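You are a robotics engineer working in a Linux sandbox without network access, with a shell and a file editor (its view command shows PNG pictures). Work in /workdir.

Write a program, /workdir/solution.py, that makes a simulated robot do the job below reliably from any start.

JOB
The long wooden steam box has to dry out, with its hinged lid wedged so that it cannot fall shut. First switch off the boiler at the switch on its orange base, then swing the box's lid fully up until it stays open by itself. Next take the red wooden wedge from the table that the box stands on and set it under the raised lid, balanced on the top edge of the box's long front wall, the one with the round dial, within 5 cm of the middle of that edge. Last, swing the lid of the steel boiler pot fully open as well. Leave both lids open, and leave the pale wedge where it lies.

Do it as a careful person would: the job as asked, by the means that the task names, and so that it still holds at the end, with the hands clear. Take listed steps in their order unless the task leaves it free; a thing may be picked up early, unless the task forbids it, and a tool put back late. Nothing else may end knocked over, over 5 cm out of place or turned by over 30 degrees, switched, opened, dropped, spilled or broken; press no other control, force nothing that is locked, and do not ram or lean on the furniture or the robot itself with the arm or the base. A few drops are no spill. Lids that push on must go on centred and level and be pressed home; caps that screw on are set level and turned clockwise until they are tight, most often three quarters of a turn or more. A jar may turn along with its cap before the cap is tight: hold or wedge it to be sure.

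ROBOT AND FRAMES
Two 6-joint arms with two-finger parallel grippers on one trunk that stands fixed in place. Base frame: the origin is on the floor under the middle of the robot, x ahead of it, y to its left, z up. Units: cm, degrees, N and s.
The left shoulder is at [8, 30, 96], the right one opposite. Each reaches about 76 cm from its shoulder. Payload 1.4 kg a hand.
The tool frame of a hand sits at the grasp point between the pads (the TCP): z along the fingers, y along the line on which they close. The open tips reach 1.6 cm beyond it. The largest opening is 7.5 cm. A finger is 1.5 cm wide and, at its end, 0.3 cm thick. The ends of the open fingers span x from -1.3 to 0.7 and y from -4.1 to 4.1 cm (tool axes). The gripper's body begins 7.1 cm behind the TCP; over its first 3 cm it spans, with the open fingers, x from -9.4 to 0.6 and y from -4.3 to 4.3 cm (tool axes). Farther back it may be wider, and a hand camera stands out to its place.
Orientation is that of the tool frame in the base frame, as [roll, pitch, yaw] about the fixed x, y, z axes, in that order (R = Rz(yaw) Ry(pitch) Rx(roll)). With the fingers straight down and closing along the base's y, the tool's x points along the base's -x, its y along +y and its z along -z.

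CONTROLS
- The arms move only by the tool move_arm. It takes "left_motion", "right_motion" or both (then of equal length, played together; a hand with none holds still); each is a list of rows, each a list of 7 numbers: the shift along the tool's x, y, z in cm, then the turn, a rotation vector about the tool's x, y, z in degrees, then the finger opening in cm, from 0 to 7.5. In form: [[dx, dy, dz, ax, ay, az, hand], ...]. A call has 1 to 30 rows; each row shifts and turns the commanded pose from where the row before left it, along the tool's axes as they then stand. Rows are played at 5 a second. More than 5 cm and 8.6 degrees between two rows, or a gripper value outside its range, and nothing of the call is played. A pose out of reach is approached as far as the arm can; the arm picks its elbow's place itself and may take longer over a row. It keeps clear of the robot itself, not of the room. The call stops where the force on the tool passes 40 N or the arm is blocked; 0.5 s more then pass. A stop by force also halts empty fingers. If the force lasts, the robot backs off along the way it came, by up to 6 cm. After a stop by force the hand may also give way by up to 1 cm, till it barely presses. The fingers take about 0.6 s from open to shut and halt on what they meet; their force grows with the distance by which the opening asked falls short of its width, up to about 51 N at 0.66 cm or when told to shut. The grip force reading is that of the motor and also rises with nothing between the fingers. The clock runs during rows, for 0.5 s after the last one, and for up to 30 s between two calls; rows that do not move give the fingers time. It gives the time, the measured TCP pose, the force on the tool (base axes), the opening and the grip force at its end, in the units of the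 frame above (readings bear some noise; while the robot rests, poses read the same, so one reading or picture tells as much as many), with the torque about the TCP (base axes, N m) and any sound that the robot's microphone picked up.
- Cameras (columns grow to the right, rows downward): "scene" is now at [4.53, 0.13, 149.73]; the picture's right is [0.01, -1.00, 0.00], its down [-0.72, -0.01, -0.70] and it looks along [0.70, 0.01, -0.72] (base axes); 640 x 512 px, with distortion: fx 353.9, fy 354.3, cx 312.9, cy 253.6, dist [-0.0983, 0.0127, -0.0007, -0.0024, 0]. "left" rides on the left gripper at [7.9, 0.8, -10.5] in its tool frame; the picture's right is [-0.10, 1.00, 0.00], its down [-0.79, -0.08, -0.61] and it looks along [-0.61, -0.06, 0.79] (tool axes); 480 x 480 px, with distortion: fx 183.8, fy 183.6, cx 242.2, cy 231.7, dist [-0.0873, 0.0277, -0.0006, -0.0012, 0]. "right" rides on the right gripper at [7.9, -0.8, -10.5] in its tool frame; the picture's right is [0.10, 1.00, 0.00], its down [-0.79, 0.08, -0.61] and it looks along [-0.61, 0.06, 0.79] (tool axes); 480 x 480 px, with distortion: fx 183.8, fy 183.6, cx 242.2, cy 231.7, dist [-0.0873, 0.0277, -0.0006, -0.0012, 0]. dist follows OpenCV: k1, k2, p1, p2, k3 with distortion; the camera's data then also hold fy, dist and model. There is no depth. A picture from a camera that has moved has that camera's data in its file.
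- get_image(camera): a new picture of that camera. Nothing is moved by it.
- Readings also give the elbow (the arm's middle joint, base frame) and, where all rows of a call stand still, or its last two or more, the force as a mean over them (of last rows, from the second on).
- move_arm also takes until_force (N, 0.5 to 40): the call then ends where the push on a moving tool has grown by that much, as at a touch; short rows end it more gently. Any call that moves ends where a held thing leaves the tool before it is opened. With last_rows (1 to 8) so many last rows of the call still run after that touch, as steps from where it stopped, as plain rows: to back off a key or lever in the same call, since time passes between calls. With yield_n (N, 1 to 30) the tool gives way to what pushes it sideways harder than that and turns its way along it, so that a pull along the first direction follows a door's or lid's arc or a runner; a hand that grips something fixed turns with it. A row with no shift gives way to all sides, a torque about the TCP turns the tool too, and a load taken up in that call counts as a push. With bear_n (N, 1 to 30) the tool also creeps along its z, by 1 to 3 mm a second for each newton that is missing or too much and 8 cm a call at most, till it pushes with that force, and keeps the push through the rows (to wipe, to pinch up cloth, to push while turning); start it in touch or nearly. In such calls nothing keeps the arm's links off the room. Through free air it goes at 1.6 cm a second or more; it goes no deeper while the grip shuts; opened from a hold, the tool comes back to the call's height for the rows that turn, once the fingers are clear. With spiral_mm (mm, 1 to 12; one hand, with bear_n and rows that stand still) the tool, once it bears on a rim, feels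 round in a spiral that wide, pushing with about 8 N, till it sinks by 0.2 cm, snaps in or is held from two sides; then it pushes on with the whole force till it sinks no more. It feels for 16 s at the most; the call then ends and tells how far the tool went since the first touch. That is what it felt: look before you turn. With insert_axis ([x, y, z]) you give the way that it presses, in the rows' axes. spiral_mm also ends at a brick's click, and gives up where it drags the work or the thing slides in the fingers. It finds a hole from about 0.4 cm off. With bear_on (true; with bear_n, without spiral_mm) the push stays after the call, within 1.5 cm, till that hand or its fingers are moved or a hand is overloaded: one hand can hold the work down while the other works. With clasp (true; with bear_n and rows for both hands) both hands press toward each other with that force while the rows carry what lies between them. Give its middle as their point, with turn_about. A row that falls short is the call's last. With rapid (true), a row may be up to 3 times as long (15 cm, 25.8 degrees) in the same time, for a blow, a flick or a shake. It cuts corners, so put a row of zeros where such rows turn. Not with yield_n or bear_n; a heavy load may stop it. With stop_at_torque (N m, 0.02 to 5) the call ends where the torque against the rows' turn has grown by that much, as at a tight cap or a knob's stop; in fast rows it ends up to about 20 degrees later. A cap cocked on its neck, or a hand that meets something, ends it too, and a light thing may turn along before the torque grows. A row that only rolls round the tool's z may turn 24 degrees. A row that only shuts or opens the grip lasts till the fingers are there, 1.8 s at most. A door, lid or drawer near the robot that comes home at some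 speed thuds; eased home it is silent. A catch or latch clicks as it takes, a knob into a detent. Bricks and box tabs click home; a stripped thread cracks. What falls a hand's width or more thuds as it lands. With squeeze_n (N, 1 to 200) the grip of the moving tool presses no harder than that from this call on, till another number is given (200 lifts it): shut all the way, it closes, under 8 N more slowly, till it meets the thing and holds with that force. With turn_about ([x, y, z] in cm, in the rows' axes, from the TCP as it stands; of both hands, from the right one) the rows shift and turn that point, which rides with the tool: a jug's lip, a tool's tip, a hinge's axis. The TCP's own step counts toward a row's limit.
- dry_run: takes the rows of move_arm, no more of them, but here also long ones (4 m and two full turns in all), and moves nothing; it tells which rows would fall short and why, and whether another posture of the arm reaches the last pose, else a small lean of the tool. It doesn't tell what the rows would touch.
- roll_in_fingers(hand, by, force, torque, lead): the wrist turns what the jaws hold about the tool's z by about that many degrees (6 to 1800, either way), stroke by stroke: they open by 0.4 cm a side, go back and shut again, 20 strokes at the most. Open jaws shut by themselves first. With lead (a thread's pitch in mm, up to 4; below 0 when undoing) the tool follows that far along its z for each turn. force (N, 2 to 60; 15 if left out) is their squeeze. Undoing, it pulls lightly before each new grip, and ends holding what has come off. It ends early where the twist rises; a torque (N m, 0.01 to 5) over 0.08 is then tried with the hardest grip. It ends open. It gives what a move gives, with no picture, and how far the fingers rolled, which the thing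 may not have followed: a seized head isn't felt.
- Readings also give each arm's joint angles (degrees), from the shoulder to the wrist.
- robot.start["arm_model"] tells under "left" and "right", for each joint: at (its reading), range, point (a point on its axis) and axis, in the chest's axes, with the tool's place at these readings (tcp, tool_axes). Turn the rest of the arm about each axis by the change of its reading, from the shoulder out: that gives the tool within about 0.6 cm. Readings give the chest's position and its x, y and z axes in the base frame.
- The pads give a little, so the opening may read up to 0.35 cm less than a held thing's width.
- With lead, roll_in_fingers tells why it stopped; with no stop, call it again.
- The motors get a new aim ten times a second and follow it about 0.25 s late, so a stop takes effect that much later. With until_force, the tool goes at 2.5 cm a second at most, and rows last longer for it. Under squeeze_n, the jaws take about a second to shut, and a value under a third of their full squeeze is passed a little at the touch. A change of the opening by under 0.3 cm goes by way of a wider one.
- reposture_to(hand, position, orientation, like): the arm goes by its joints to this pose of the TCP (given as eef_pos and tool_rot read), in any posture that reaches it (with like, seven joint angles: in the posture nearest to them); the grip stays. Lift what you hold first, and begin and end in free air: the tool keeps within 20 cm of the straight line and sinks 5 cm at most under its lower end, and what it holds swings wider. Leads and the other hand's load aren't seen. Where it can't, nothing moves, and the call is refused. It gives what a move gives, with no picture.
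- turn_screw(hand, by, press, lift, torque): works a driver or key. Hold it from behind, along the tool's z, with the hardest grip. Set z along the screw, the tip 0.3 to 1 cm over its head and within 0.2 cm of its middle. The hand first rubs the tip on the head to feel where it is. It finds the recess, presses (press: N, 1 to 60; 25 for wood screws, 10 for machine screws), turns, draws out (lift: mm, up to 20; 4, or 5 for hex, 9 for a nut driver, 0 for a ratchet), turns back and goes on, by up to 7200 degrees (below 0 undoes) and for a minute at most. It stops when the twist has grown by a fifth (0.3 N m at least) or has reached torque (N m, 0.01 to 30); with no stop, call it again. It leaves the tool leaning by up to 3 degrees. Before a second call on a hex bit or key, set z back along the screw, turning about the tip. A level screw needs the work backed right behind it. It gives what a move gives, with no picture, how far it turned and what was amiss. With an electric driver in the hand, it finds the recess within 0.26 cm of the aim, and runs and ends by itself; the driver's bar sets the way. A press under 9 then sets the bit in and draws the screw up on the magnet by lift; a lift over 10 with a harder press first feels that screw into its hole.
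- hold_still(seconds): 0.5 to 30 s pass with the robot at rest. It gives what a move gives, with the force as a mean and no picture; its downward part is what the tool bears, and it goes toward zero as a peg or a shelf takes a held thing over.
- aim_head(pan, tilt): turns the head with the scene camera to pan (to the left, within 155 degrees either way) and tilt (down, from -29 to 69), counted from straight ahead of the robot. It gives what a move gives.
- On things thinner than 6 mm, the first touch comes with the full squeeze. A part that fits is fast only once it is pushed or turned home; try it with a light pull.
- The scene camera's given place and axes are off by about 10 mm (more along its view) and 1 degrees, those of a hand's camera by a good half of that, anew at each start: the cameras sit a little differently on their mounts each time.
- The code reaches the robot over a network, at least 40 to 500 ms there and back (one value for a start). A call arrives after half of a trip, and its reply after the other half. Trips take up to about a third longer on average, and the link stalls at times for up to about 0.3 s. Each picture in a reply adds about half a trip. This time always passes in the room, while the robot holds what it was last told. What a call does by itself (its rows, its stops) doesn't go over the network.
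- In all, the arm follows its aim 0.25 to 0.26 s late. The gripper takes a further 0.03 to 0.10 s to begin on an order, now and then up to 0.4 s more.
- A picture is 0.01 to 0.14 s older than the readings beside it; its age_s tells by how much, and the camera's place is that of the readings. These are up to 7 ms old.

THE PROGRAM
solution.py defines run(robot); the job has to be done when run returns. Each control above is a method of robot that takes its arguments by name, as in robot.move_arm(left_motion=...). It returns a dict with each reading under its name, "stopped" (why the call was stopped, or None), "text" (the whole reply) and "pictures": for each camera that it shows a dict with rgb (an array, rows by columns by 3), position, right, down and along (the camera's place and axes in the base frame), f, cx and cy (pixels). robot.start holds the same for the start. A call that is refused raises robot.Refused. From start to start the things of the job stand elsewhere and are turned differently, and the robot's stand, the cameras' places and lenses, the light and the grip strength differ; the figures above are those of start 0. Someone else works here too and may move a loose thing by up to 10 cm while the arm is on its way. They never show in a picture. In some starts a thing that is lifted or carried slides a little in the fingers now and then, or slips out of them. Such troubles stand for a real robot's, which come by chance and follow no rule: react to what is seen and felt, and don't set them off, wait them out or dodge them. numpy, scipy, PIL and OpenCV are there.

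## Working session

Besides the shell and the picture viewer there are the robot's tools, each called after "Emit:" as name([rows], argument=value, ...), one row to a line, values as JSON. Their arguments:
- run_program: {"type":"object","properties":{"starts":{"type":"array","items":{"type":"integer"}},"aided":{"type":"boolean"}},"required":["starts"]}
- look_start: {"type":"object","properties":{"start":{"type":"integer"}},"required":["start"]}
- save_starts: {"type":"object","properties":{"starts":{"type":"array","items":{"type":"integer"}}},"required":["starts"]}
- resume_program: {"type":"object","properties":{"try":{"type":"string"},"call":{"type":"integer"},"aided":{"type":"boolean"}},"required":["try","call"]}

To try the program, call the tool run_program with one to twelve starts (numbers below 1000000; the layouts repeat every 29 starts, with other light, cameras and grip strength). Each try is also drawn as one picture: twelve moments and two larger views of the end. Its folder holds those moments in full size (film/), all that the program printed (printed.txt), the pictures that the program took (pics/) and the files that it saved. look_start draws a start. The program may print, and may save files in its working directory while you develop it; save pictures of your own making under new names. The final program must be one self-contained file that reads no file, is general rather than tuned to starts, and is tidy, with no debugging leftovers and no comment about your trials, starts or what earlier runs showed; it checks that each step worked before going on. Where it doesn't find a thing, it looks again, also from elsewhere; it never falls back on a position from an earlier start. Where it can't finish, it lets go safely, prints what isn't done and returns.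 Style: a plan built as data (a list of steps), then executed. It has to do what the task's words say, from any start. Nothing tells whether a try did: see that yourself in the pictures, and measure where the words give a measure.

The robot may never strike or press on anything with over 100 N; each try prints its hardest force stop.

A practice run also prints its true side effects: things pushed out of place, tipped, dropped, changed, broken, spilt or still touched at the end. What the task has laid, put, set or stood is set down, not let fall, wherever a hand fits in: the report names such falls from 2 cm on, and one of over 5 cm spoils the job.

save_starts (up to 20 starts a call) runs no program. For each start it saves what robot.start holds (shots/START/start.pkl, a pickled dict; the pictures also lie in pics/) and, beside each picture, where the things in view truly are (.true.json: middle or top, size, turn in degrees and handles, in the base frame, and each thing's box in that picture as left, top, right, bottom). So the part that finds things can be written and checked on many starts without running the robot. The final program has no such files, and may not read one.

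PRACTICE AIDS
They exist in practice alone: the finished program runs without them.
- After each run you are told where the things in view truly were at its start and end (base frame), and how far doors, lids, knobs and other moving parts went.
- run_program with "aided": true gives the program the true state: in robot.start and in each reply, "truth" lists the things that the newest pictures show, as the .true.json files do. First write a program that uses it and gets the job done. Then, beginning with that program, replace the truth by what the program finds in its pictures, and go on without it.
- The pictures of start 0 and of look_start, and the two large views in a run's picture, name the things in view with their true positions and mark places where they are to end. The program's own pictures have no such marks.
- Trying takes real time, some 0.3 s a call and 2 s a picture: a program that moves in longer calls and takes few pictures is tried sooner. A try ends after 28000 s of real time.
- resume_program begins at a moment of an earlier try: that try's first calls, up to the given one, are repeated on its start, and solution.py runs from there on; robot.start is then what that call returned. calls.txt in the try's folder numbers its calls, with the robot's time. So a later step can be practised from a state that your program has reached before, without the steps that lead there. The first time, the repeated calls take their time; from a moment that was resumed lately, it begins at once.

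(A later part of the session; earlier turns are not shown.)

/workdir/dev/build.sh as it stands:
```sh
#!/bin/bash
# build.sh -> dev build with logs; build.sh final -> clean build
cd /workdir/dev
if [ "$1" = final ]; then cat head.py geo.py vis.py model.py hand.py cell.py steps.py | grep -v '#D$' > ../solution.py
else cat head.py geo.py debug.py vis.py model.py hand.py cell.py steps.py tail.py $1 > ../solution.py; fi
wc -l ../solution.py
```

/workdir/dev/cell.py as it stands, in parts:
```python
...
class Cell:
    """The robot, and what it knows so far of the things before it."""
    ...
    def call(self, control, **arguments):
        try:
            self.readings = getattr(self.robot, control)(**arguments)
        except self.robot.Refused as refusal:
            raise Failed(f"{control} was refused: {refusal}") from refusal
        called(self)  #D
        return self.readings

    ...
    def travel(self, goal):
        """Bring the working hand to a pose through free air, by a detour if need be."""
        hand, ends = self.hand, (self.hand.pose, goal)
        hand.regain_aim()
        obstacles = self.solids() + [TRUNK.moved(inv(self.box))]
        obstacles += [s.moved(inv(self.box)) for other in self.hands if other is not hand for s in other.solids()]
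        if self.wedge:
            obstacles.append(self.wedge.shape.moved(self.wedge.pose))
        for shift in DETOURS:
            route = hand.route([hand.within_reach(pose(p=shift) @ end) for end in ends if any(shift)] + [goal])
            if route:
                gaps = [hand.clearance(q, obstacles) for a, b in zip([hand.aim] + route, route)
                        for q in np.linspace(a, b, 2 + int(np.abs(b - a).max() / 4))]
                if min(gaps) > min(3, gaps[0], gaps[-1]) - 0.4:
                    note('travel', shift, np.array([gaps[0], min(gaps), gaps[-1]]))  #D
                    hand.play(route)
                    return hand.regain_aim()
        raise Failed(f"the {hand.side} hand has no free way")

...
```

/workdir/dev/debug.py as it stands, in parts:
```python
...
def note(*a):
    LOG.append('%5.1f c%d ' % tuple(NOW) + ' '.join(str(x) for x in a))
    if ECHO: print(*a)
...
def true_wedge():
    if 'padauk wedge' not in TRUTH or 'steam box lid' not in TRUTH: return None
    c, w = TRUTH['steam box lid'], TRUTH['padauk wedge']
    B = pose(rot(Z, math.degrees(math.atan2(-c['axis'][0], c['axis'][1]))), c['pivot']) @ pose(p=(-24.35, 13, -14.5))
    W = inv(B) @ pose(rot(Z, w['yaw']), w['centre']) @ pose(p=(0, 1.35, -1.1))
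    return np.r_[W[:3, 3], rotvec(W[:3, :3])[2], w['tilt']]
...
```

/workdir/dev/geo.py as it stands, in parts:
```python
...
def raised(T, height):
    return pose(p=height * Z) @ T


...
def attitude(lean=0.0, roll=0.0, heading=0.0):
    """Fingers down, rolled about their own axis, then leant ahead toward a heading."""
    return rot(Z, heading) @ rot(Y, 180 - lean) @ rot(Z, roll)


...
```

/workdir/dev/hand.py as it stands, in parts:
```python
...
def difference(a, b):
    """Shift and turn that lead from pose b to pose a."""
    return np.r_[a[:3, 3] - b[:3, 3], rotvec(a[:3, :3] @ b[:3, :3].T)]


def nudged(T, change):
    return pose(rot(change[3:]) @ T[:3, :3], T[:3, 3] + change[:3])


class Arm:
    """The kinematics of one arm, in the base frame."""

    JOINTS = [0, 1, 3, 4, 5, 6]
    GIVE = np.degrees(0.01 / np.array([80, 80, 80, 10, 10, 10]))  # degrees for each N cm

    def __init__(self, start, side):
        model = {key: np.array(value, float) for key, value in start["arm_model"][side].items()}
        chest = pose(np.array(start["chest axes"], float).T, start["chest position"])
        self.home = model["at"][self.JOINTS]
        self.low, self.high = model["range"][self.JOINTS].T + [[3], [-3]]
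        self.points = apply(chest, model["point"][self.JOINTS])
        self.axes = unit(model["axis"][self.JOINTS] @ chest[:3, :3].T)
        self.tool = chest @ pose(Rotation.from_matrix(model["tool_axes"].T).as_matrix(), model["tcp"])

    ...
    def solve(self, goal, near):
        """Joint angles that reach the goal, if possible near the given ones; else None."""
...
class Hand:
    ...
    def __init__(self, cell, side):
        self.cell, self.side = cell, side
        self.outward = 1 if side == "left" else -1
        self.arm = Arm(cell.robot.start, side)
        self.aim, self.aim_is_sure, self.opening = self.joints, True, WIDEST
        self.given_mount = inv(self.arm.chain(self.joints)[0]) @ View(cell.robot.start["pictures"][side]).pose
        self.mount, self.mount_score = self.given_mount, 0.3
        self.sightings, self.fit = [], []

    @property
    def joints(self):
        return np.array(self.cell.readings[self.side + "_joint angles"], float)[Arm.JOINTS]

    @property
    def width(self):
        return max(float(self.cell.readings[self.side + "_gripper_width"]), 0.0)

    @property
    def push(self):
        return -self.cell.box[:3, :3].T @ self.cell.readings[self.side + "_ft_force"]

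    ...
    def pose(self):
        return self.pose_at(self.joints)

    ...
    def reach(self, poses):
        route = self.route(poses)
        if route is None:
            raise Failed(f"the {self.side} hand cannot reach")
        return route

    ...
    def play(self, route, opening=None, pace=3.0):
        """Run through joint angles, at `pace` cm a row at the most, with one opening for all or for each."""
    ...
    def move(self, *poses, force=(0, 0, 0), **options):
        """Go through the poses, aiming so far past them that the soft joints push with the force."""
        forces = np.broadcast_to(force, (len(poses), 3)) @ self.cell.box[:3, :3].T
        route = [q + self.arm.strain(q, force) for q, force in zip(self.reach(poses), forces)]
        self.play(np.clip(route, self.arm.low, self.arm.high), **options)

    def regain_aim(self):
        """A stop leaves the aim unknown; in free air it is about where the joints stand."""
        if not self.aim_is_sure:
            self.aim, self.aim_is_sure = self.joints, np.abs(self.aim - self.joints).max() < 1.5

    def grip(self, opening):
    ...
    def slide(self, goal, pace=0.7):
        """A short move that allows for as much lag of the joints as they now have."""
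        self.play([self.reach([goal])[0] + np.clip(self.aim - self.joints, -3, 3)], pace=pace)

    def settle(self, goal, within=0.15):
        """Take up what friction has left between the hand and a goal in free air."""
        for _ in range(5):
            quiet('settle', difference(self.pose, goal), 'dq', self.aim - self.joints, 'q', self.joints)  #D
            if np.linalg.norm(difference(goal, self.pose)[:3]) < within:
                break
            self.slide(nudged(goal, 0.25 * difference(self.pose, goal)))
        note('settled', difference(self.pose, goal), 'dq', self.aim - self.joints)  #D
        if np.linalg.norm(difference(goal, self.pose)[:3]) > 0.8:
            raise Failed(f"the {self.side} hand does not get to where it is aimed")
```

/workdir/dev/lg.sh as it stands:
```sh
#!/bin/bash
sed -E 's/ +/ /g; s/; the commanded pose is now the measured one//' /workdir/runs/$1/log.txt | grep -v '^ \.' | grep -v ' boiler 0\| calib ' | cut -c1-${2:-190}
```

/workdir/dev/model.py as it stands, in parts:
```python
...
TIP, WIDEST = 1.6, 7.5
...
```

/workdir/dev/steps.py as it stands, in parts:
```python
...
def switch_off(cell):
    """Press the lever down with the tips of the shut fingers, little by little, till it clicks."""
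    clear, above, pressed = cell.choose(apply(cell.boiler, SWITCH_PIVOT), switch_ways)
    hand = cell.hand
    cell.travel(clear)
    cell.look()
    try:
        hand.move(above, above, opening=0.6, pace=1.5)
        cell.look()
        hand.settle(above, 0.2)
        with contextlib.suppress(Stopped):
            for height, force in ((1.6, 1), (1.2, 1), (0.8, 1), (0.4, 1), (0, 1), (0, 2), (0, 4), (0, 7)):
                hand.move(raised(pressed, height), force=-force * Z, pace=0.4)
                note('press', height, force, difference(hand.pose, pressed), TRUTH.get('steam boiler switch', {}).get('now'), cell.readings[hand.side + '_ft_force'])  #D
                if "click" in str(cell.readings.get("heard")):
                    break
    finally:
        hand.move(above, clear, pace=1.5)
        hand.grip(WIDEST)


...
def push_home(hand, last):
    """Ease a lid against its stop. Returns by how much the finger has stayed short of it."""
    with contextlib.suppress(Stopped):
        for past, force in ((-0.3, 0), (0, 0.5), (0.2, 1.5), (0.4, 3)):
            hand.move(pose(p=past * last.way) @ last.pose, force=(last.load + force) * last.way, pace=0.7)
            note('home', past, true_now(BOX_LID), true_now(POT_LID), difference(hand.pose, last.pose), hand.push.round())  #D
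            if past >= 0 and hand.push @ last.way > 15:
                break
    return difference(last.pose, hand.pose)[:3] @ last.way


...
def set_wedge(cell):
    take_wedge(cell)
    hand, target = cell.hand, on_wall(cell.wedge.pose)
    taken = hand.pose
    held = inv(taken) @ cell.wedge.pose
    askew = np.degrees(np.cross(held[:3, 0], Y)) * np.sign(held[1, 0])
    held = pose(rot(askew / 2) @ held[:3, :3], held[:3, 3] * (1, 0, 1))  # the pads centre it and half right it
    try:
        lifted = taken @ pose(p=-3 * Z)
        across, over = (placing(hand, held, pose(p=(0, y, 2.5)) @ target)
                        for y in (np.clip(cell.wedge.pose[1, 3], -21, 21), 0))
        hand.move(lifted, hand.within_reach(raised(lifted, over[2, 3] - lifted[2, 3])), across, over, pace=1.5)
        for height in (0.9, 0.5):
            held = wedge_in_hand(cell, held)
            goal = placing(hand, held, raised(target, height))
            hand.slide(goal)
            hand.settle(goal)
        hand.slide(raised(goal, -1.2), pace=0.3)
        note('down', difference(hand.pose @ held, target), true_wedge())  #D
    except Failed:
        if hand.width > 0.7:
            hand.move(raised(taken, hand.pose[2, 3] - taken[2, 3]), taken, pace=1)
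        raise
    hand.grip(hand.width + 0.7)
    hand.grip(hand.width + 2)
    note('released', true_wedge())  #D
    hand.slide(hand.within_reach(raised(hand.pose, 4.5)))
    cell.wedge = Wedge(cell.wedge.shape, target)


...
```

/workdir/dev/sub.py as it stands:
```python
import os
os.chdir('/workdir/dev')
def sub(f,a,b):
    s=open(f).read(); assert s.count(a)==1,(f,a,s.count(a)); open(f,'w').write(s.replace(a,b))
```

Emit:
run_program(starts=[26,12,18,6], aided=true)

```text
start 26: the program ran to its end; ended at 168 s after 125 calls; force stops 1, the hardest at 40 N; side effects: none; picture: runs/013_start26/film.png
truly, at the start (base frame, cm): steam boiler switch middle [47.9, -38.0, 77.9], turned to 50.0 degrees (shut 0.0, open 50.0); steam box lid middle [62.9, 3.0, 86.0], turned to -0.0 degrees (shut 0.0, open 105.0); padauk wedge middle [48.5, 20.0, 73.5], turned 0.0 degrees; boiler lid middle [62.7, -38.0, 94.7], turned to -0.0 degrees (shut 0.0, open 110.0); pine wedge middle [48.8, -21.0, 73.5], turned 0.0 degrees
truly, at the end (base frame, cm): steam boiler switch middle [48.0, -38.0, 76.3], turned to 0.1 degrees (shut 0.0, open 50.0); steam box lid middle [77.7, 3.0, 99.1], turned to 105.0 degrees (shut 0.0, open 105.0); padauk wedge middle [51.5, 1.5, 86.1], turned 2.0 degrees; boiler lid middle [74.6, -38.0, 102.7], turned to 110.0 degrees (shut 0.0, open 110.0); pine wedge middle [48.8, -21.0, 73.5], turned 0.0 degrees
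truly, parts that move: steam boiler switch turns from 0 (shut) to 50 (open) degrees: 50 at the start, 0.1 to 50 on the way, 0.1 at the end; steam box lid turns from 0 (shut) to 105 (open) degrees: -0 at the start, -0 to 105 on the way, 105 at the end; boiler lid turns from 0 (shut) to 110 (open) degrees: -0 at the start, -0 to 110 on the way, 110 at the end

start 12: the program ran to its end; ended at 163 s after 118 calls; force stops 0; side effects: none; picture: runs/013_start12/film.png
truly, at the start (base frame, cm): steam boiler switch middle [47.9, -18.0, 77.9], turned to 50.0 degrees (shut 0.0, open 50.0); steam box lid middle [62.9, 23.0, 86.0], turned to -0.0 degrees (shut 0.0, open 105.0); padauk wedge middle [46.2, 30.2, 73.5], turned 0.0 degrees; boiler lid middle [62.7, -18.0, 94.7], turned to -0.0 degrees (shut 0.0, open 110.0); pine wedge middle [46.5, -10.8, 73.5], turned 0.0 degrees
truly, at the end (base frame, cm): steam boiler switch middle [48.0, -18.0, 76.3], turned to 0.1 degrees (shut 0.0, open 50.0); steam box lid middle [77.7, 23.0, 99.1], turned to 105.0 degrees (shut 0.0, open 105.0); padauk wedge middle [52.2, 21.7, 86.1], turned 0.0 degrees; boiler lid middle [74.6, -18.0, 102.7], turned to 110.0 degrees (shut 0.0, open 110.0); pine wedge middle [46.5, -10.8, 73.5], turned 0.0 degrees
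truly, parts that move: steam boiler switch turns from 0 (shut) to 50 (open) degrees: 50 at the start, 0.1 to 50 on the way, 0.1 at the end; steam box lid turns from 0 (shut) to 105 (open) degrees: -0 at the start, -0 to 105 on the way, 105 at the end; boiler lid turns from 0 (shut) to 110 (open) degrees: -0 at the start, -0 to 110 on the way, 110 at the end

start 18: the program ran to its end; ended at 171 s after 124 calls; force stops 0; side effects: none; picture: runs/013_start18/film.png
truly, at the start (base frame, cm): steam boiler switch middle [57.2, 17.6, 77.9], turned to 50.0 degrees (shut 0.0, open 50.0); steam box lid middle [38.8, 57.2, 86.0], turned to -0.0 degrees (shut 0.0, open 105.0); padauk wedge middle [11.7, 60.7, 73.5], turned 45.0 degrees; boiler lid middle [67.7, 28.1, 94.7], turned to -0.0 degrees (shut 0.0, open 110.0); pine wedge middle [40.9, 31.9, 73.5], turned 45.0 degrees
truly, at the end (base frame, cm): steam boiler switch middle [57.2, 17.6, 76.3], turned to 0.1 degrees (shut 0.0, open 50.0); steam box lid middle [49.3, 67.7, 99.1], turned to 105.0 degrees (shut 0.0, open 105.0); padauk wedge middle [32.1, 48.4, 86.1], turned 45.0 degrees; boiler lid middle [76.1, 36.5, 102.7], turned to 110.0 degrees (shut 0.0, open 110.0); pine wedge middle [40.9, 31.9, 73.5], turned 45.0 degrees
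truly, parts that move: steam boiler switch turns from 0 (shut) to 50 (open) degrees: 50 at the start, 0.1 to 50 on the way, 0.1 at the end; steam box lid turns from 0 (shut) to 105 (open) degrees: -0 at the start, -0 to 105 on the way, 105 at the end; boiler lid turns from 0 (shut) to 110 (open) degrees: -0 at the start, -0 to 110 on the way, 110 at the end

start 6: the program ran to its end; ended at 172 s after 119 calls; force stops 0; side effects: none; picture: runs/013_start6/film.png
truly, at the start (base frame, cm): steam boiler switch middle [47.9, -28.0, 77.9], turned to 50.0 degrees (shut 0.0, open 50.0); steam box lid middle [62.9, 13.0, 86.0], turned to -0.0 degrees (shut 0.0, open 105.0); padauk wedge middle [46.2, 20.7, 73.5], turned 0.0 degrees; boiler lid middle [62.7, -28.0, 94.7], turned to -0.0 degrees (shut 0.0, open 110.0); pine wedge middle [46.5, -20.3, 73.5], turned 0.0 degrees
truly, at the end (base frame, cm): steam boiler switch middle [48.0, -28.0, 76.3], turned to 0.1 degrees (shut 0.0, open 50.0); steam box lid middle [77.7, 13.0, 99.1], turned to 105.0 degrees (shut 0.0, open 105.0); padauk wedge middle [51.8, 12.1, 86.1], turned -1.0 degrees; boiler lid middle [74.6, -28.0, 102.7], turned to 110.0 degrees (shut 0.0, open 110.0); pine wedge middle [46.5, -20.3, 73.5], turned 0.0 degrees
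truly, parts that move: steam boiler switch turns from 0 (shut) to 50 (open) degrees: 50 at the start, 0.1 to 50 on the way, 0.1 at the end; steam box lid turns from 0 (shut) to 105 (open) degrees: -0 at the start, -0 to 105 on the way, 105 at the end; boiler lid turns from 0 (shut) to 110 (open) degrees: -0 at the start, -0 to 110 on the way, 110 at the end
```

```bash
cd /workdir/dev && ./lg.sh 013_start26 200 | sed -n '/== swing the box/,/== swing the pot/p' | grep -v 'travel\| look ' ; for s in 12 18 6; do echo == $s; ./lg.sh 013_start$s 120 | grep ' lid [0-9]\|!!' | head -7; done
```

```text
 21.8 c10 == swing the box's lid fully up
 21.8 c10 chose left 4 [ 18. 31. 44. -47. 87. -90.] [ 52. 65. 99. 18. 130. -46.]
 38.1 c18 settled [ 0.02 0.09 -0.21 0.15 -0.03 -0.09] dq [-0.04 -0.05 -0.03 0.32 -0.24 0.2 ]
 39.6 c19 settled [0.06 0.15 0.04 0.5 0.15 0.45] dq [-0.02 0.45 -0.26 -0.38 -0.06 0.07]
 42.9 c20 lid 0 0.0 -0.0 F 8.9 lag -0.3 [ 0.5 -0. 0.1 0. -1.1 0.5] 7.44 [2. 1. 9.] lead 6.4
 43.8 c21 lid 4 2.5 -0.0 F 8.7 lag 0.4 [ 0.3 0.1 -0.5 0.5 -0.8 0.3] 7.43 [ 3. -1. 10.] lead 5.4
 46.9 c22 lid 22 18.6 -0.0 F 7.4 lag 0.6 [-0.4 0.1 -0.5 0.5 0. 0.8] 3.88 [5. 1. 9.] lead 6.3
 48.2 c23 lid 26 24.5 -0.0 F 7.7 lag 0.1 [-0.1 0. -0.1 0.4 -0.4 0.5] 3.89 [ 8. -4. 6.] lead 6.6
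 50.6 c24 lid 40 37.8 -0.0 F 8.1 lag 0.2 [ 0.2 -0.1 -0.3 -0.5 -0.1 -0.2] 7.48 [3. 1. 6.] lead 6.8
 51.8 c25 lid 47 45.6 -0.0 F 7.6 lag -0.0 [ 0.2 -0.1 -0.1 0.1 0.3 0.4] 7.48 [-1. 4. 4.] lead 7.8
 53.5 c26 lid 61 59.6 -0.0 F 6.1 lag 0.3 [-0.1 -0.1 -0.4 0.2 1.3 -0.1] 7.49 [14. -7. 3.] lead 5.8
 54.7 c27 lid 69 67.2 -0.0 F 5.5 lag 0.3 [-0.2 -0.1 -0.2 0.4 0.9 -0.2] 7.48 [12. -5. 2.] lead 3.4
 55.9 c28 lid 76 74.7 -0.0 F 4.8 lag 0.3 [-0.3 -1. -0. 0.3 0.7 -2. ] 7.46 [10. -3. 0.] lead 2.1
 57.3 c29 lid 83 82.6 -0.0 F 4.2 lag 0.2 [-0.3 -1. 0.2 0.3 0.6 -2.4] 7.45 [ 8. -1. -0.] lead 1.7
 58.6 c30 lid 90 89.8 -0.0 F 3.4 lag 0.4 [-0.4 -1. 0.2 0.2 0.1 -1.9] 7.45 [14. -5. -0.] lead 1.3
 60.0 c31 lid 98 97.9 -0.0 F 2.8 lag 0.3 [-0.2 -0.7 0.1 0.4 0.2 -1.4] 7.45 [11. -2. -1.] lead 1.2
 61.4 c32 home -0.3 104.1 -0.0 [-0.68 -0.49 0.61 0.31 -0.59 -0.68] [10. -2. 0.]
 62.1 c33 home 0 105.0 -0.0 [-0.33 -0.41 0.52 0.29 -0.48 -0.38] [ 9. -3. -0.]
 62.9 c34 home 0.2 105.0 -0.0 [-0.24 -0.48 0.61 0.13 -0.42 -0.22] [14. -2. -0.]
 64.1 c35 !! None stopped in row 2 (left hand): the force on the tool passed its limit at 40 N (the readings are from after the stop)
 69.4 c37 angle [86, 75, 59, 58, 52, 48, 44, 43, 36, 30, 27, 28, 26, 25, 25, 23, 22, 24]
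 69.4 c37 == set the red wedge on the box's front wall
 69.4 c37 overview #11 0.61
 73.8 c38 wedge #13 1.81 0 [-2.58 18.42 0.05] [-0.49 -0.2 -0.44] true [-2.45 18.35 -0. 0. 0. ]
 73.8 c38 chose left 1 [ 17. 32. 62. 6. 95. -70.] [ 37. 49. 115. 52. 102. -50.]
 78.3 c40 wedge #15 1.86 0 [-2.58 18.33 -0.05] [-0.37 -0.46 -0.13] true [-2.45 18.35 -0. 0. 0. ]
 78.3 c40 chose left 1 [ 17. 34. 53. 13. 94. -69.] [ 36. 53. 110. 60. 99. -50.]
 81.9 c41 wedge #16 1.79 0 [-2.7 18.4 -0.12] [-0.11 -0.59 -0.1 ] true [-2.45 18.35 -0. 0. 0. ]
 81.9 c41 grasp [-3.16 20.01 2.29] [ 0.29 -0. -0.96] 4.2
 84.4 c43 settled [ 0.05 -0.04 -0. 0.08 0.09 -0.17] dq [-0.64 1.83 -1.31 0.09 -0.84 -0.66]
 88.1 c47 settled [-0.02 0.04 -0.13 0.01 0.03 -0.17] dq [-0.42 1.7 -0.88 0.26 -0.46 -0.45]
 88.1 c47 wedge #17 1.69 0 [-2.72 18.47 -0.05] [-0.01 0.35 -0.11] true [-2.45 18.35 -0. 0. 0. ]
 91.4 c49 gripped 3.1 [-2.57 18.35 -0. 1. 2. ]
 97.9 c50 in hand #19 0.55 [ 0.12 -0.04 -0.01 -3.3 1.71 0.08] at [ 0.52 0.12 16.02] [ 1.63 -8.06 0.23] true [ 0.45 -0.15 15.5 0. 9. ] 2.92
101.0 c52 settled [-0.13 -0.01 -0.04 0.34 -0.03 0.26] dq [-0.83 2.52 -2.65 0.87 -1.1 -0.94]
101.0 c52 in hand #21 0.65 [-0.32 -0.02 0.04 0.31 2.07 0.09] at [ 0.64 -0.36 13.48] [ 2.38 -3.8 0.32] true [ 0.65 -0.35 13. 0. 6. ] 2.92
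106.8 c58 settled [ 0.06 -0.04 0.32 -0.32 -0.2 -0.06] dq [-0.8 3.12 -1.55 0.35 -0.02 -0.88]
108.4 c59 down [ 0.07 -0.03 0.68 -0.35 -2.78 -0.11] [ 0.85 -0.05 13. 0. 6. ]
110.7 c61 released [ 0.5 -0.15 12.6 2. 0. ]
112.7 c62 wedge #23 1.71 0 [ 0.54 -0.14 12.71] [-0.95 0.11 1.39] true [ 0.5 -0.15 12.6 2. 0. ]
112.7 c62 == swing the pot's lid fully open
== 12
 18.8 c6 !! click None
 40.7 c15 lid 0 0.0 -0.0 F 8.9 lag 0.1 [-0.1 0.1 -0. 1.4 0.1 -0.3] 7.43 [3. 0. 8.] lead 7.8
 41.9 c16 lid 4 2.6 -0.0 F 8.9 lag 0.5 [-0.3 0.2 -0.5 2.4 0.5 -0.4] 7.46 [-0. 4. 12.] lead 7.6
 44.9 c17 lid 22 22.4 -0.0 F 7.8 lag -0.5 [-0. 0. 0.6 2.1 -0.7 -0. ] 3.88 [4. 1. 6.] lead 7.0
 46.1 c18 lid 27 24.0 -0.0 F 7.1 lag 1.0 [-0.4 0. -0.9 2.8 1.9 -0.7] 3.87 [2. 2. 6.] lead 7.9
 48.7 c19 lid 43 41.5 -0.0 F 8.0 lag 0.0 [-0.1 -0.1 0. 0.1 -0.1 -0.4] 7.47 [11. -5. 8.] lead 7.9
 49.7 c20 lid 50 46.4 -0.0 F 7.4 lag 0.6 [-0.5 -0.2 -0.3 1.2 1.3 -0.3] 7.47 [10. -3. 8.] lead 8.5
== 18
 17.5 c7 !! click None
 39.2 c20 lid 0 0.3 -0.0 F 8.9 lag 0.1 [-0.2 0.4 -0.1 2.1 0.3 -0.2] 7.44 [ 8. -2. 8.] lead 5.6
 40.4 c21 lid 4 3.5 -0.0 F 9.0 lag 0.4 [-0.4 0.4 -0.3 3. 0.9 -0.7] 7.43 [ 6. 1. 13.] lead 6.5
 43.1 c22 lid 22 19.8 -0.0 F 7.7 lag 0.6 [-0.7 0.2 -0.4 2.9 1.2 -0.8] 3.89 [7. 2. 9.] lead 6.7
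 44.5 c23 lid 27 25.6 -0.0 F 7.9 lag 0.4 [-0.4 0.1 -0.3 3. 1.5 -0.8] 3.88 [5. 2. 5.] lead 7.8
 47.1 c24 lid 43 41.8 -0.0 F 8.4 lag 0.1 [-0. -0.1 -0.1 0.4 -0.1 -0.2] 7.49 [ 6. -2. 10.] lead 6.9
 48.3 c25 lid 50 47.2 -0.0 F 7.8 lag 0.5 [-0.3 -0.1 -0.5 1.1 1.3 -0.7] 7.49 [5. 1. 5.] lead 7.8
== 6
 18.1 c6 !! click None
 42.7 c16 lid 0 0.0 -0.0 F 8.9 lag -0.0 [ 0. 0.2 -0. 1.2 -0.4 -0.1] 7.42 [ 4. -1. 10.] lead 6.5
 44.0 c17 lid 4 2.3 -0.0 F 8.9 lag 0.6 [-0.2 0.4 -0.6 2.5 0.3 -0.3] 7.42 [ 4. 0. 12.] lead 6.6
 46.7 c18 lid 22 19.5 -0.0 F 7.8 lag 0.3 [-0.6 0.2 -0.2 2.7 0.2 -0.1] 3.88 [ 6. -2. 9.] lead 6.9
 47.9 c19 lid 27 23.1 -0.0 F 7.8 lag 0.9 [-0.6 0.1 -0.7 3.1 1.7 -0.7] 3.88 [ 6. -0. 8.] lead 8.4
 50.6 c20 lid 41 40.3 -0.0 F 8.7 lag -0.0 [ 0.1 -0. 0. -0. -0.4 -0.5] 7.5 [2. 1. 8.] lead 7.1
 51.8 c21 lid 48 47.4 -0.0 F 8.0 lag -0.1 [ 0.1 -0. -0. 0.5 0.4 -0.2] 7.5 [3. 1. 4.] lead 7.9
```

```bash
cd /workdir/dev && for r in $(ls ../runs | grep '^00[89]\|^01[23]'); do ./lg.sh $r 200 | grep -B2 ' released' | sed -E 's/^ ?[0-9.]+ c[0-9]+ //' | paste - - - | sed "s/^/$r /"; done
```

```text
008_start0 settled [-0.14 0.07 -0.02 -0.01 0.13 -0.15] dq [-0.07 -0.55 -0.53 0.24 0.01 -0.08]	down [ 0.23 -0.11 0.26 -0.23 -2.85 -0.14] [ 1.05 0.05 12.7 0. 3. ]	released [ 1.05 0.05 12.6 0. 0. ]
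008_start18 settled [ 0.06 -0.06 0.02 0.07 -0.2 0.06] dq [-0.31 0.34 0.34 0.12 -0.29 -0.22]	down [ 0.05 -0.02 0.2 -0.32 -0.21 0.05] [ 1.02 -0.05 12.6 0. 1. ]	released [ 1.02 -0.05 12.6 0. 0. ]
008_start26 settled [-0. 0.06 0.05 -0.01 -0.05 0.02] dq [ 0.07 -0.83 0.53 -0.39 0.46 0.5 ]	down [ 0.08 0.1 0.12 0.02 -2.33 0.15] [ 0.95 0.05 12.7 0. 4. ]	released [ 1.05 0.05 12.6 0. 0. ]
009_start1 settled [ 0.02 -0. 0.12 -0.06 0.04 -0.06] dq [ 0.25 0.59 -0.09 -0.17 0.54 0.23]	down [ 0.22 -0.23 0.15 -0.38 -0.46 -0.06] [ 1.15 0.05 12.6 0. 1. ]	released [ 1.15 0.05 12.6 0. 0. ]
009_start17 settled [-0.01 -0.09 -0.12 0.04 0.49 -0.2 ] dq [-0.18 -0.68 1.35 -0.82 -0.16 -0.35]	down [ 0.02 -0.04 0.27 -0.21 -0.58 -0.17] [ 0.75 0.35 12.7 0. 3. ]	released [ 0.87 0.35 12.6 -1. 0. ]
009_start47 settled [ 0.01 -0.04 -0.02 0.13 -0.08 0.25] dq [ 0.1 0.21 0.15 -0.14 0.06 0.02]	down [ 0.22 -0.3 0.31 -0.84 -0.7 -0.28] [ 1.09 -0.27 12.6 0. 2. ]	released [ 1.09 -0.27 12.6 0. 0. ]
009_start6 settled [-0.03 0.14 -0. 0.03 0.3 0.15] dq [ 0.3 1.62 -1.02 1. 0.5 0.01]	down [ 0.39 -0.12 0.11 -0.25 -0.56 0.05] [ 1.25 0.15 12.6 0. 2. ]	released [ 1.25 0.15 12.6 0. 0. ]
009_start9 settled [-0.09 0.09 -0.06 0.28 -0.05 0.19] dq [-0.03 0.51 -1.19 0.69 -0.31 -0.47]	down [-0.04 -0.09 0.06 -0.05 0.24 -0.37] [ 0.85 -0.15 12.7 0. 2. ]	released [ 0.95 -0.15 12.6 0. 0. ]
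012_start12 settled [-0.13 0.06 -0.27 0.25 0.24 0.01] dq [ 0.04 0.18 -0.54 0.39 0.08 -0.18]	down [ 0.15 0. 0.15 0.12 -0.35 0.01] [ 1.05 0.25 12.7 0. 1. ]	released [ 1.05 0.25 12.6 0. 0. ]
012_start17 settled [-0.07 -0.03 -0.05 -0.04 0.1 -0. ] dq [ 0.04 1.07 -0.97 0.36 0.47 -0.03]	down [ 0.21 -0.03 0.06 -0.16 -0.39 0.1 ] [ 1.05 0.05 12.6 0. 2. ]	released [ 1.05 0.05 12.6 0. 0. ]
013_start12 settled [-0.09 -0. -0.12 0.07 0.27 0.06] dq [-0.24 -0.07 -0.01 -0.08 -0.25 -0.17]	down [ 0.37 -0.11 0.14 -0.22 -1.01 -0.05] [ 1.25 0.05 12.6 0. 2. ]	released [ 1.25 0.05 12.6 0. 0. ]
013_start18 settled [-0.07 0. -0.1 0.2 0.2 0.07] dq [-0.24 0.55 -0.37 0.2 -0.22 -0.09]	down [ 0.06 -0.06 0.27 -0.7 0.09 -0.13] [ 0.94 -0.12 12.6 0. 0. ]	released [ 0.94 -0.12 12.6 0. 0. ]
013_start26 settled [ 0.06 -0.04 0.32 -0.32 -0.2 -0.06] dq [-0.8 3.12 -1.55 0.35 -0.02 -0.88]	down [ 0.07 -0.03 0.68 -0.35 -2.78 -0.11] [ 0.85 -0.05 13. 0. 6. ]	released [ 0.5 -0.15 12.6 2. 0. ]
013_start6 settled [ 0.01 -0.06 0.03 -0.08 -0.17 -0.07] dq [-0.1 0.83 -0.48 0.59 0.4 0.04]	down [0.08 0.1 0.07 0. 0. 0.03] [ 0.77 0.45 12.6 -1. 2. ]	released [ 0.87 0.45 12.6 -1. 0. ]
```

```bash
cd /workdir/dev && python3 - <<'EOF'
import re,glob,numpy as np
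np.set_printoptions(precision=2,suppress=True)
for f in sorted(glob.glob('/workdir/runs/00[89]*/log.txt')+glob.glob('/workdir/runs/01[23]*/log.txt')):
    P=[[] for _ in range(6)];N=[[] for _ in range(6)];prev=None
    for l in open(f):
        if '!!' in l and 'stopped' in l: break
        if '. settle' in l:
            v=np.array([float(x) for x in re.findall(r'-?\d+\.\d*',l)]); dq,q=v[6:12],v[12:18]
            if prev is not None and np.abs(q-prev).max()<12:
                for i in range(6):
                    if q[i]-prev[i]>0.25: P[i].append(dq[i])
                    if q[i]-prev[i]<-0.25: N[i].append(dq[i])
            prev=q
    m=lambda A:np.array([np.median(a) if a else np.nan for a in A])
    print(f[14:26],'f',(m(P)-m(N))/2,'c',(m(P)+m(N))/2)
EOF
```

```text
008_start0/l f [-0.04  0.24  0.3  -0.14 -0.05 -0.02] c [-0.35  0.27  0.03 -0.43 -0.41 -0.23]
008_start18/ f [0.01  nan 0.24  nan 0.19 0.27] c [-0.14   nan -0.04   nan  0.04  0.08]
008_start26/ f [ 0.06  0.17  0.27 -0.07  0.27  0.17] c [ 0.24  0.36 -0.15 -0.53 -0.06  0.01]
009_start1/l f [0.19 0.6  0.38 0.13 0.36 0.3 ] c [ 0.03 -0.05 -0.19 -0.29  0.02 -0.1 ]
009_start12/ f [ nan  nan 0.31  nan  nan  nan] c [  nan   nan -0.18   nan   nan   nan]
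009_start17/ f [nan nan nan nan nan nan] c [nan nan nan nan nan nan]
009_start47/ f [ 0.16   nan  0.16 -0.8   0.32  0.12] c [-0.05   nan  0.04 -1.2  -0.03 -0.11]
009_start6/l f [nan nan nan nan nan nan] c [nan nan nan nan nan nan]
009_start9/l f [nan nan nan nan nan nan] c [nan nan nan nan nan nan]
012_start12/ f [0.08  nan 0.41 0.15 0.3  0.04] c [-0.18   nan -0.06 -0.23 -0.03 -0.16]
012_start17/ f [0.23  nan 0.43 0.12 0.33 0.17] c [-0.05   nan -0.33  0.01  0.14 -0.11]
012_start26/ f [0.2 nan nan nan nan nan] c [0.09  nan  nan  nan  nan  nan]
013_start12/ f [0.05  nan 0.31 0.17  nan 0.23] c [-0.18   nan -0.22 -0.06   nan -0.05]
013_start18/ f [ 0.34   nan  0.36 -0.29  0.34   nan] c [-0.08   nan -0.2  -0.72 -0.18   nan]
013_start26/ f [ nan  nan 0.18  nan  nan 0.13] c [  nan   nan  0.1    nan   nan -0.01]
013_start6/l f [ nan 0.85 0.12 0.14 0.31 0.11] c [  nan -0.19 -0.29  0.04  0.01 -0.07]
```

```bash
cd /workdir/dev && cat > ex5.py <<'EOF'

def run(robot):
    cell = Cell(robot); hand = cell.hands[0]
    q0 = hand.arm.solve(pose(attitude(8, 90), (46, 20, 100)), hand.aim)
    if q0 is None: q0 = hand.arm.solve(pose(attitude(25, 90), (42, 20, 98)), hand.aim)
    hand.play([q0])
    for amp in (3, 1.2):
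        L = []
        for s in (1, -1, 1, -1):
            hand.play([q0 + s * amp * np.array([1, 1, -1, 1, 1, 1])], pace=0.5); L.append(hand.aim - hand.joints)
        L = np.array(L); print('amp', amp, 'f', np.abs(L[0::2].mean(0) - L[1::2].mean(0)) / 2, 'c', L.mean(0))
    for k in range(2):
        r = cell.readings; t = r['time_s']; q = hand.joints
        r = cell.call('reposture_to', hand='left', position=r['left_eef_pos'], orientation=r['left_tool_rot'], like=r['left_joint angles'])
        print('reposture', r['time_s'] - t, r['stopped'], hand.joints - q)
        hand.aim = q
        L = []
        for s in (1, -1, 1, -1):
            hand.play([q0 + s * 2 * np.array([1, 1, -1, 1, 1, 1])], pace=0.5); L.append(hand.aim - hand.joints)
        L = np.array(L); print('f', np.abs(L[0::2].mean(0) - L[1::2].mean(0)) / 2, 'c', L.mean(0))
EOF
./build.sh ex5.py
```

```text
1337 ../solution.py
```

Emit:
run_program(starts=[1,2,3,4], aided=true)

```text
start 1: the program ran to its end; ended at 38 s after 19 calls; force stops 0; side effects: none; picture: runs/014_start1/film.png
truly, at the start (base frame, cm): steam boiler switch middle [42.9, -33.0, 77.9], turned to 50.0 degrees (shut 0.0, open 50.0); steam box lid middle [57.9, 8.0, 86.0], turned to -0.0 degrees (shut 0.0, open 105.0); padauk wedge middle [41.2, 29.9, 73.5], turned 0.0 degrees; boiler lid middle [57.7, -33.0, 94.7], turned to -0.0 degrees (shut 0.0, open 110.0); pine wedge middle [41.5, -11.1, 73.5], turned 0.0 degrees
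truly, at the end (base frame, cm): steam boiler switch middle [42.9, -33.0, 77.9], turned to 50.0 degrees (shut 0.0, open 50.0); steam box lid middle [57.9, 8.0, 86.0], turned to -0.0 degrees (shut 0.0, open 105.0); padauk wedge middle [41.2, 29.9, 73.5], turned 0.0 degrees; boiler lid middle [57.7, -33.0, 94.7], turned to -0.0 degrees (shut 0.0, open 110.0); pine wedge middle [41.5, -11.1, 73.5], turned 0.0 degrees
truly, parts that move: steam boiler switch turns from 0 (shut) to 50 (open) degrees: 50 at the start, 50 to 50 on the way, 50 at the end; steam box lid turns from 0 (shut) to 105 (open) degrees: -0 at the start, -0 to -0 on the way, -0 at the end; boiler lid turns from 0 (shut) to 110 (open) degrees: -0 at the start, -0 to -0 on the way, -0 at the end
amp 3 f [0.12 0.85 0.55 0.35 0.38 0.15] c [-0.04  0.14 -0.44  0.26 -0.02  0.1 ]
amp 1.2 f [0.15 0.78 0.43 0.25 0.35 0.15] c [-0.01 -0.04 -0.21  0.11 -0.05  0.15]
reposture 1.1999999999999993 None [ 0.1 -0.1  0.3  0.   0.   0. ]
f [0.25 0.75 0.45 0.32 0.5  0.37] c [-0.11  0.09 -0.19  0.09  0.1   0.02]
reposture 1.1999999999999993 None [ 0.   0.   0.1 -0.2  0.1  0. ]
f [0.18 0.75 0.48 0.32 0.43 0.28] c [-0.04 -0.16 -0.06  0.04 -0.07 -0.08]

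start 2: the program ran to its end; ended at 32 s after 19 calls; force stops 0; side effects: none; picture: runs/014_start2/film.png
truly, at the start (base frame, cm): steam boiler switch middle [47.9, -28.0, 77.9], turned to 50.0 degrees (shut 0.0, open 50.0); steam box lid middle [62.9, 13.0, 86.0], turned to -0.0 degrees (shut 0.0, open 105.0); padauk wedge middle [46.2, 34.3, 73.5], turned 0.0 degrees; boiler lid middle [62.7, -28.0, 94.7], turned to -0.0 degrees (shut 0.0, open 110.0); pine wedge middle [46.5, -6.7, 73.5], turned 0.0 degrees
truly, at the end (base frame, cm): steam boiler switch middle [47.9, -28.0, 77.9], turned to 50.0 degrees (shut 0.0, open 50.0); steam box lid middle [62.9, 13.0, 86.0], turned to -0.0 degrees (shut 0.0, open 105.0); padauk wedge middle [46.2, 34.3, 73.5], turned 0.0 degrees; boiler lid middle [62.7, -28.0, 94.7], turned to -0.0 degrees (shut 0.0, open 110.0); pine wedge middle [46.5, -6.7, 73.5], turned 0.0 degrees
truly, parts that move: steam boiler switch turns from 0 (shut) to 50 (open) degrees: 50 at the start, 50 to 50 on the way, 50 at the end; steam box lid turns from 0 (shut) to 105 (open) degrees: -0 at the start, -0 to -0 on the way, -0 at the end; boiler lid turns from 0 (shut) to 110 (open) degrees: -0 at the start, -0 to -0 on the way, -0 at the end
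amp 3 f [0.25 0.83 0.53 0.38 0.48 0.38] c [ 0.03  0.04 -0.34  0.24 -0.08  0.06]
amp 1.2 f [0.27 0.82 0.43 0.35 0.5  0.5 ] c [ 0.06 -0.21 -0.09  0.07 -0.05  0.04]
reposture 1.0 None [-0.1 -0.1  0.   0.1 -0.1  0. ]
f [0.2  0.62 0.3  0.25 0.37 0.23] c [ 0.08 -0.16  0.19 -0.08  0.07 -0.04]
reposture 0.9000000000000021 None [ 0.  -0.1  0.2  0.   0.   0. ]
f [0.18 0.82 0.62 0.52 0.35 0.37] c [ 0.01 -0.11  0.01 -0.21  0.05  0.06]

start 3: the program ran to its end; ended at 35 s after 19 calls; force stops 0; side effects: none; picture: runs/014_start3/film.png
truly, at the start (base frame, cm): steam boiler switch middle [42.9, -28.0, 77.9], turned to 50.0 degrees (shut 0.0, open 50.0); steam box lid middle [57.9, 13.0, 86.0], turned to -0.0 degrees (shut 0.0, open 105.0); padauk wedge middle [41.2, 25.0, 73.5], turned 0.0 degrees; boiler lid middle [57.7, -28.0, 94.7], turned to -0.0 degrees (shut 0.0, open 110.0); pine wedge middle [41.5, -16.0, 73.5], turned 0.0 degrees
truly, at the end (base frame, cm): steam boiler switch middle [42.9, -28.0, 77.9], turned to 50.0 degrees (shut 0.0, open 50.0); steam box lid middle [57.9, 13.0, 86.0], turned to -0.0 degrees (shut 0.0, open 105.0); padauk wedge middle [41.2, 25.0, 73.5], turned 0.0 degrees; boiler lid middle [57.7, -28.0, 94.7], turned to -0.0 degrees (shut 0.0, open 110.0); pine wedge middle [41.5, -16.0, 73.5], turned 0.0 degrees
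truly, parts that move: steam boiler switch turns from 0 (shut) to 50 (open) degrees: 50 at the start, 50 to 50 on the way, 50 at the end; steam box lid turns from 0 (shut) to 105 (open) degrees: -0 at the start, -0 to -0 on the way, -0 at the end; boiler lid turns from 0 (shut) to 110 (open) degrees: -0 at the start, -0 to -0 on the way, -0 at the end
amp 3 f [0.28 0.6  0.15 0.18 0.35 0.3 ] c [-0.06 -0.1  -0.12  0.01  0.05  0.09]
amp 1.2 f [0.22 0.8  0.48 0.33 0.27 0.3 ] c [-0.16  0.05 -0.39  0.26 -0.13 -0.06]
reposture 1.0 None [ 0.1 -0.1  0.2 -0.2  0.   0. ]
f [0.25 0.8  0.55 0.42 0.37 0.52] c [ 0.07  0.2  -0.37  0.21  0.17  0.06]
reposture 1.1000000000000014 None [0.1 0.  0.1 0.1 0.1 0. ]
f [0.23 0.7  0.53 0.38 0.35 0.2 ] c [ 0.04 -0.05 -0.09  0.06  0.05 -0.01]

start 4: the program ran to its end; ended at 35 s after 19 calls; force stops 0; side effects: none; picture: runs/014_start4/film.png
truly, at the start (base frame, cm): steam boiler switch middle [47.9, -28.0, 77.9], turned to 50.0 degrees (shut 0.0, open 50.0); steam box lid middle [62.9, 13.0, 86.0], turned to -0.0 degrees (shut 0.0, open 105.0); padauk wedge middle [46.2, 21.5, 73.5], turned 0.0 degrees; boiler lid middle [62.7, -28.0, 94.7], turned to -0.0 degrees (shut 0.0, open 110.0); pine wedge middle [46.5, -19.5, 73.5], turned 0.0 degrees
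truly, at the end (base frame, cm): steam boiler switch middle [47.9, -28.0, 77.9], turned to 50.0 degrees (shut 0.0, open 50.0); steam box lid middle [62.9, 13.0, 86.0], turned to -0.0 degrees (shut 0.0, open 105.0); padauk wedge middle [46.2, 21.5, 73.5], turned 0.0 degrees; boiler lid middle [62.7, -28.0, 94.7], turned to -0.0 degrees (shut 0.0, open 110.0); pine wedge middle [46.5, -19.5, 73.5], turned 0.0 degrees
truly, parts that move: steam boiler switch turns from 0 (shut) to 50 (open) degrees: 50 at the start, 50 to 50 on the way, 50 at the end; steam box lid turns from 0 (shut) to 105 (open) degrees: -0 at the start, -0 to -0 on the way, -0 at the end; boiler lid turns from 0 (shut) to 110 (open) degrees: -0 at the start, -0 to -0 on the way, -0 at the end
amp 3 f [0.2  0.75 0.45 0.3  0.38 0.33] c [ 0.   -0.17  0.02  0.01  0.02 -0.06]
amp 1.2 f [0.2  0.78 0.6  0.4  0.35 0.4 ] c [-0.1   0.05 -0.43  0.26 -0.   -0.04]
reposture 1.0 None [0.1 0.1 0.1 0.2 0.1 0.1]
f [0.2  0.75 0.6  0.42 0.4  0.33] c [ 0.05  0.03 -0.48  0.34  0.05 -0.01]
reposture 1.0 None [0.2 0.1 0.  0.1 0.1 0.1]
f [0.2  0.65 0.38 0.25 0.38 0.27] c [-0.05 -0.12 -0.   -0.04  0.12 -0.06]
```

```bash
cd /workdir/dev && python3 - <<'EOF'
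from sub import *
sub('hand.py','''        """A stop leaves the aim unknown; in free air it is about where the joints stand."""
        if not self.aim_is_sure:
            self.aim, self.aim_is_sure = self.joints, np.abs(self.aim - self.joints).max() < 1.5
''','''        """A stop leaves the arm's aim unsure. In free air, set it anew to where the hand stands."""
        if not self.aim_is_sure:
            self.aim = self.joints
            with contextlib.suppress(Failed):
                self.cell.call("reposture_to", hand=self.side, position=self.reading("eef_pos"),
                               orientation=self.reading("tool_rot"), like=self.reading("joint angles"))
                self.aim_is_sure = True
''')
sub('cell.py','''                    hand.play(route)
                    return hand.regain_aim()
''','''                    return hand.play(route)
''')
sub('hand.py','''    @property
    def joints(self):
        return np.array(self.cell.readings[self.side + "_joint angles"], float)[Arm.JOINTS]
''','''    def reading(self, name):
        return self.cell.readings[f"{self.side}_{name}"]

    @property
    def joints(self):
        return np.array(self.reading("joint angles"), float)[Arm.JOINTS]
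''')
sub('hand.py','self.cell.readings[self.side + "_gripper_width"]','self.reading("gripper_width")')
sub('hand.py','self.cell.readings[self.side + "_ft_force"]','self.reading("ft_force")')
sub('hand.py','''# degrees for each N cm
''','''# degrees for each N cm
    FRICTION = np.array([0.2, 0.7, 0.45, 0.33, 0.36, 0.3])        # degrees by which a joint trails its aim
''')
sub('hand.py','''        """A short move that allows for as much lag of the joints as they now have."""
        self.play([self.reach([goal])[0] + np.clip(self.aim - self.joints, -3, 3)], pace=pace)
''','''        """A short, exact move: it allows for the joints' friction and for as much sag as they now show."""
        lag, (q,) = np.clip(self.aim - self.joints, -2, 2), self.reach([goal])
        self.sag = np.clip(self.sag, lag - Arm.FRICTION, lag + Arm.FRICTION)
        self.play([q + self.sag + np.clip(2 * (q - self.joints), -Arm.FRICTION, Arm.FRICTION)], pace=pace)
''')
sub('hand.py',"self.slide(nudged(goal, 0.25 * difference(self.pose, goal)))","self.slide(goal)")
sub('hand.py',"self.aim, self.aim_is_sure, self.opening = self.joints, True, WIDEST","self.aim, self.aim_is_sure, self.sag, self.opening = self.joints, True, np.zeros(6), WIDEST")
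sub('steps.py','''    with contextlib.suppress(Stopped):
        for past, force in ((-0.3, 0), (0, 0.5), (0.2, 1.5), (0.4, 3)):
            hand.move(''','''    with contextlib.suppress(Stopped):
        for past, force in ((-0.3, 0), (0, 0.5), (0.2, 1.5), (0.4, 3)):
            before = hand.pose
            hand.move(''')
sub('steps.py',"if past >= 0 and hand.push @ last.way > 15:","if past >= 0 and (hand.push @ last.way > 15 or difference(hand.pose, before)[:3] @ last.way < 0.15):")
sub('steps.py','''        hand.slide(raised(goal, -1.2), pace=0.3)
        note('down', difference(hand.pose @ held, target), true_wedge())  #D
''','''        for depth in (0.4, 0.8, 1.0):
            hand.slide(raised(goal, -depth), pace=0.3)
            note('down', difference(hand.pose @ held, target), true_wedge(), hand.aim - hand.joints)  #D
''')
EOF
./build.sh
```

```text
1328 ../solution.py
```

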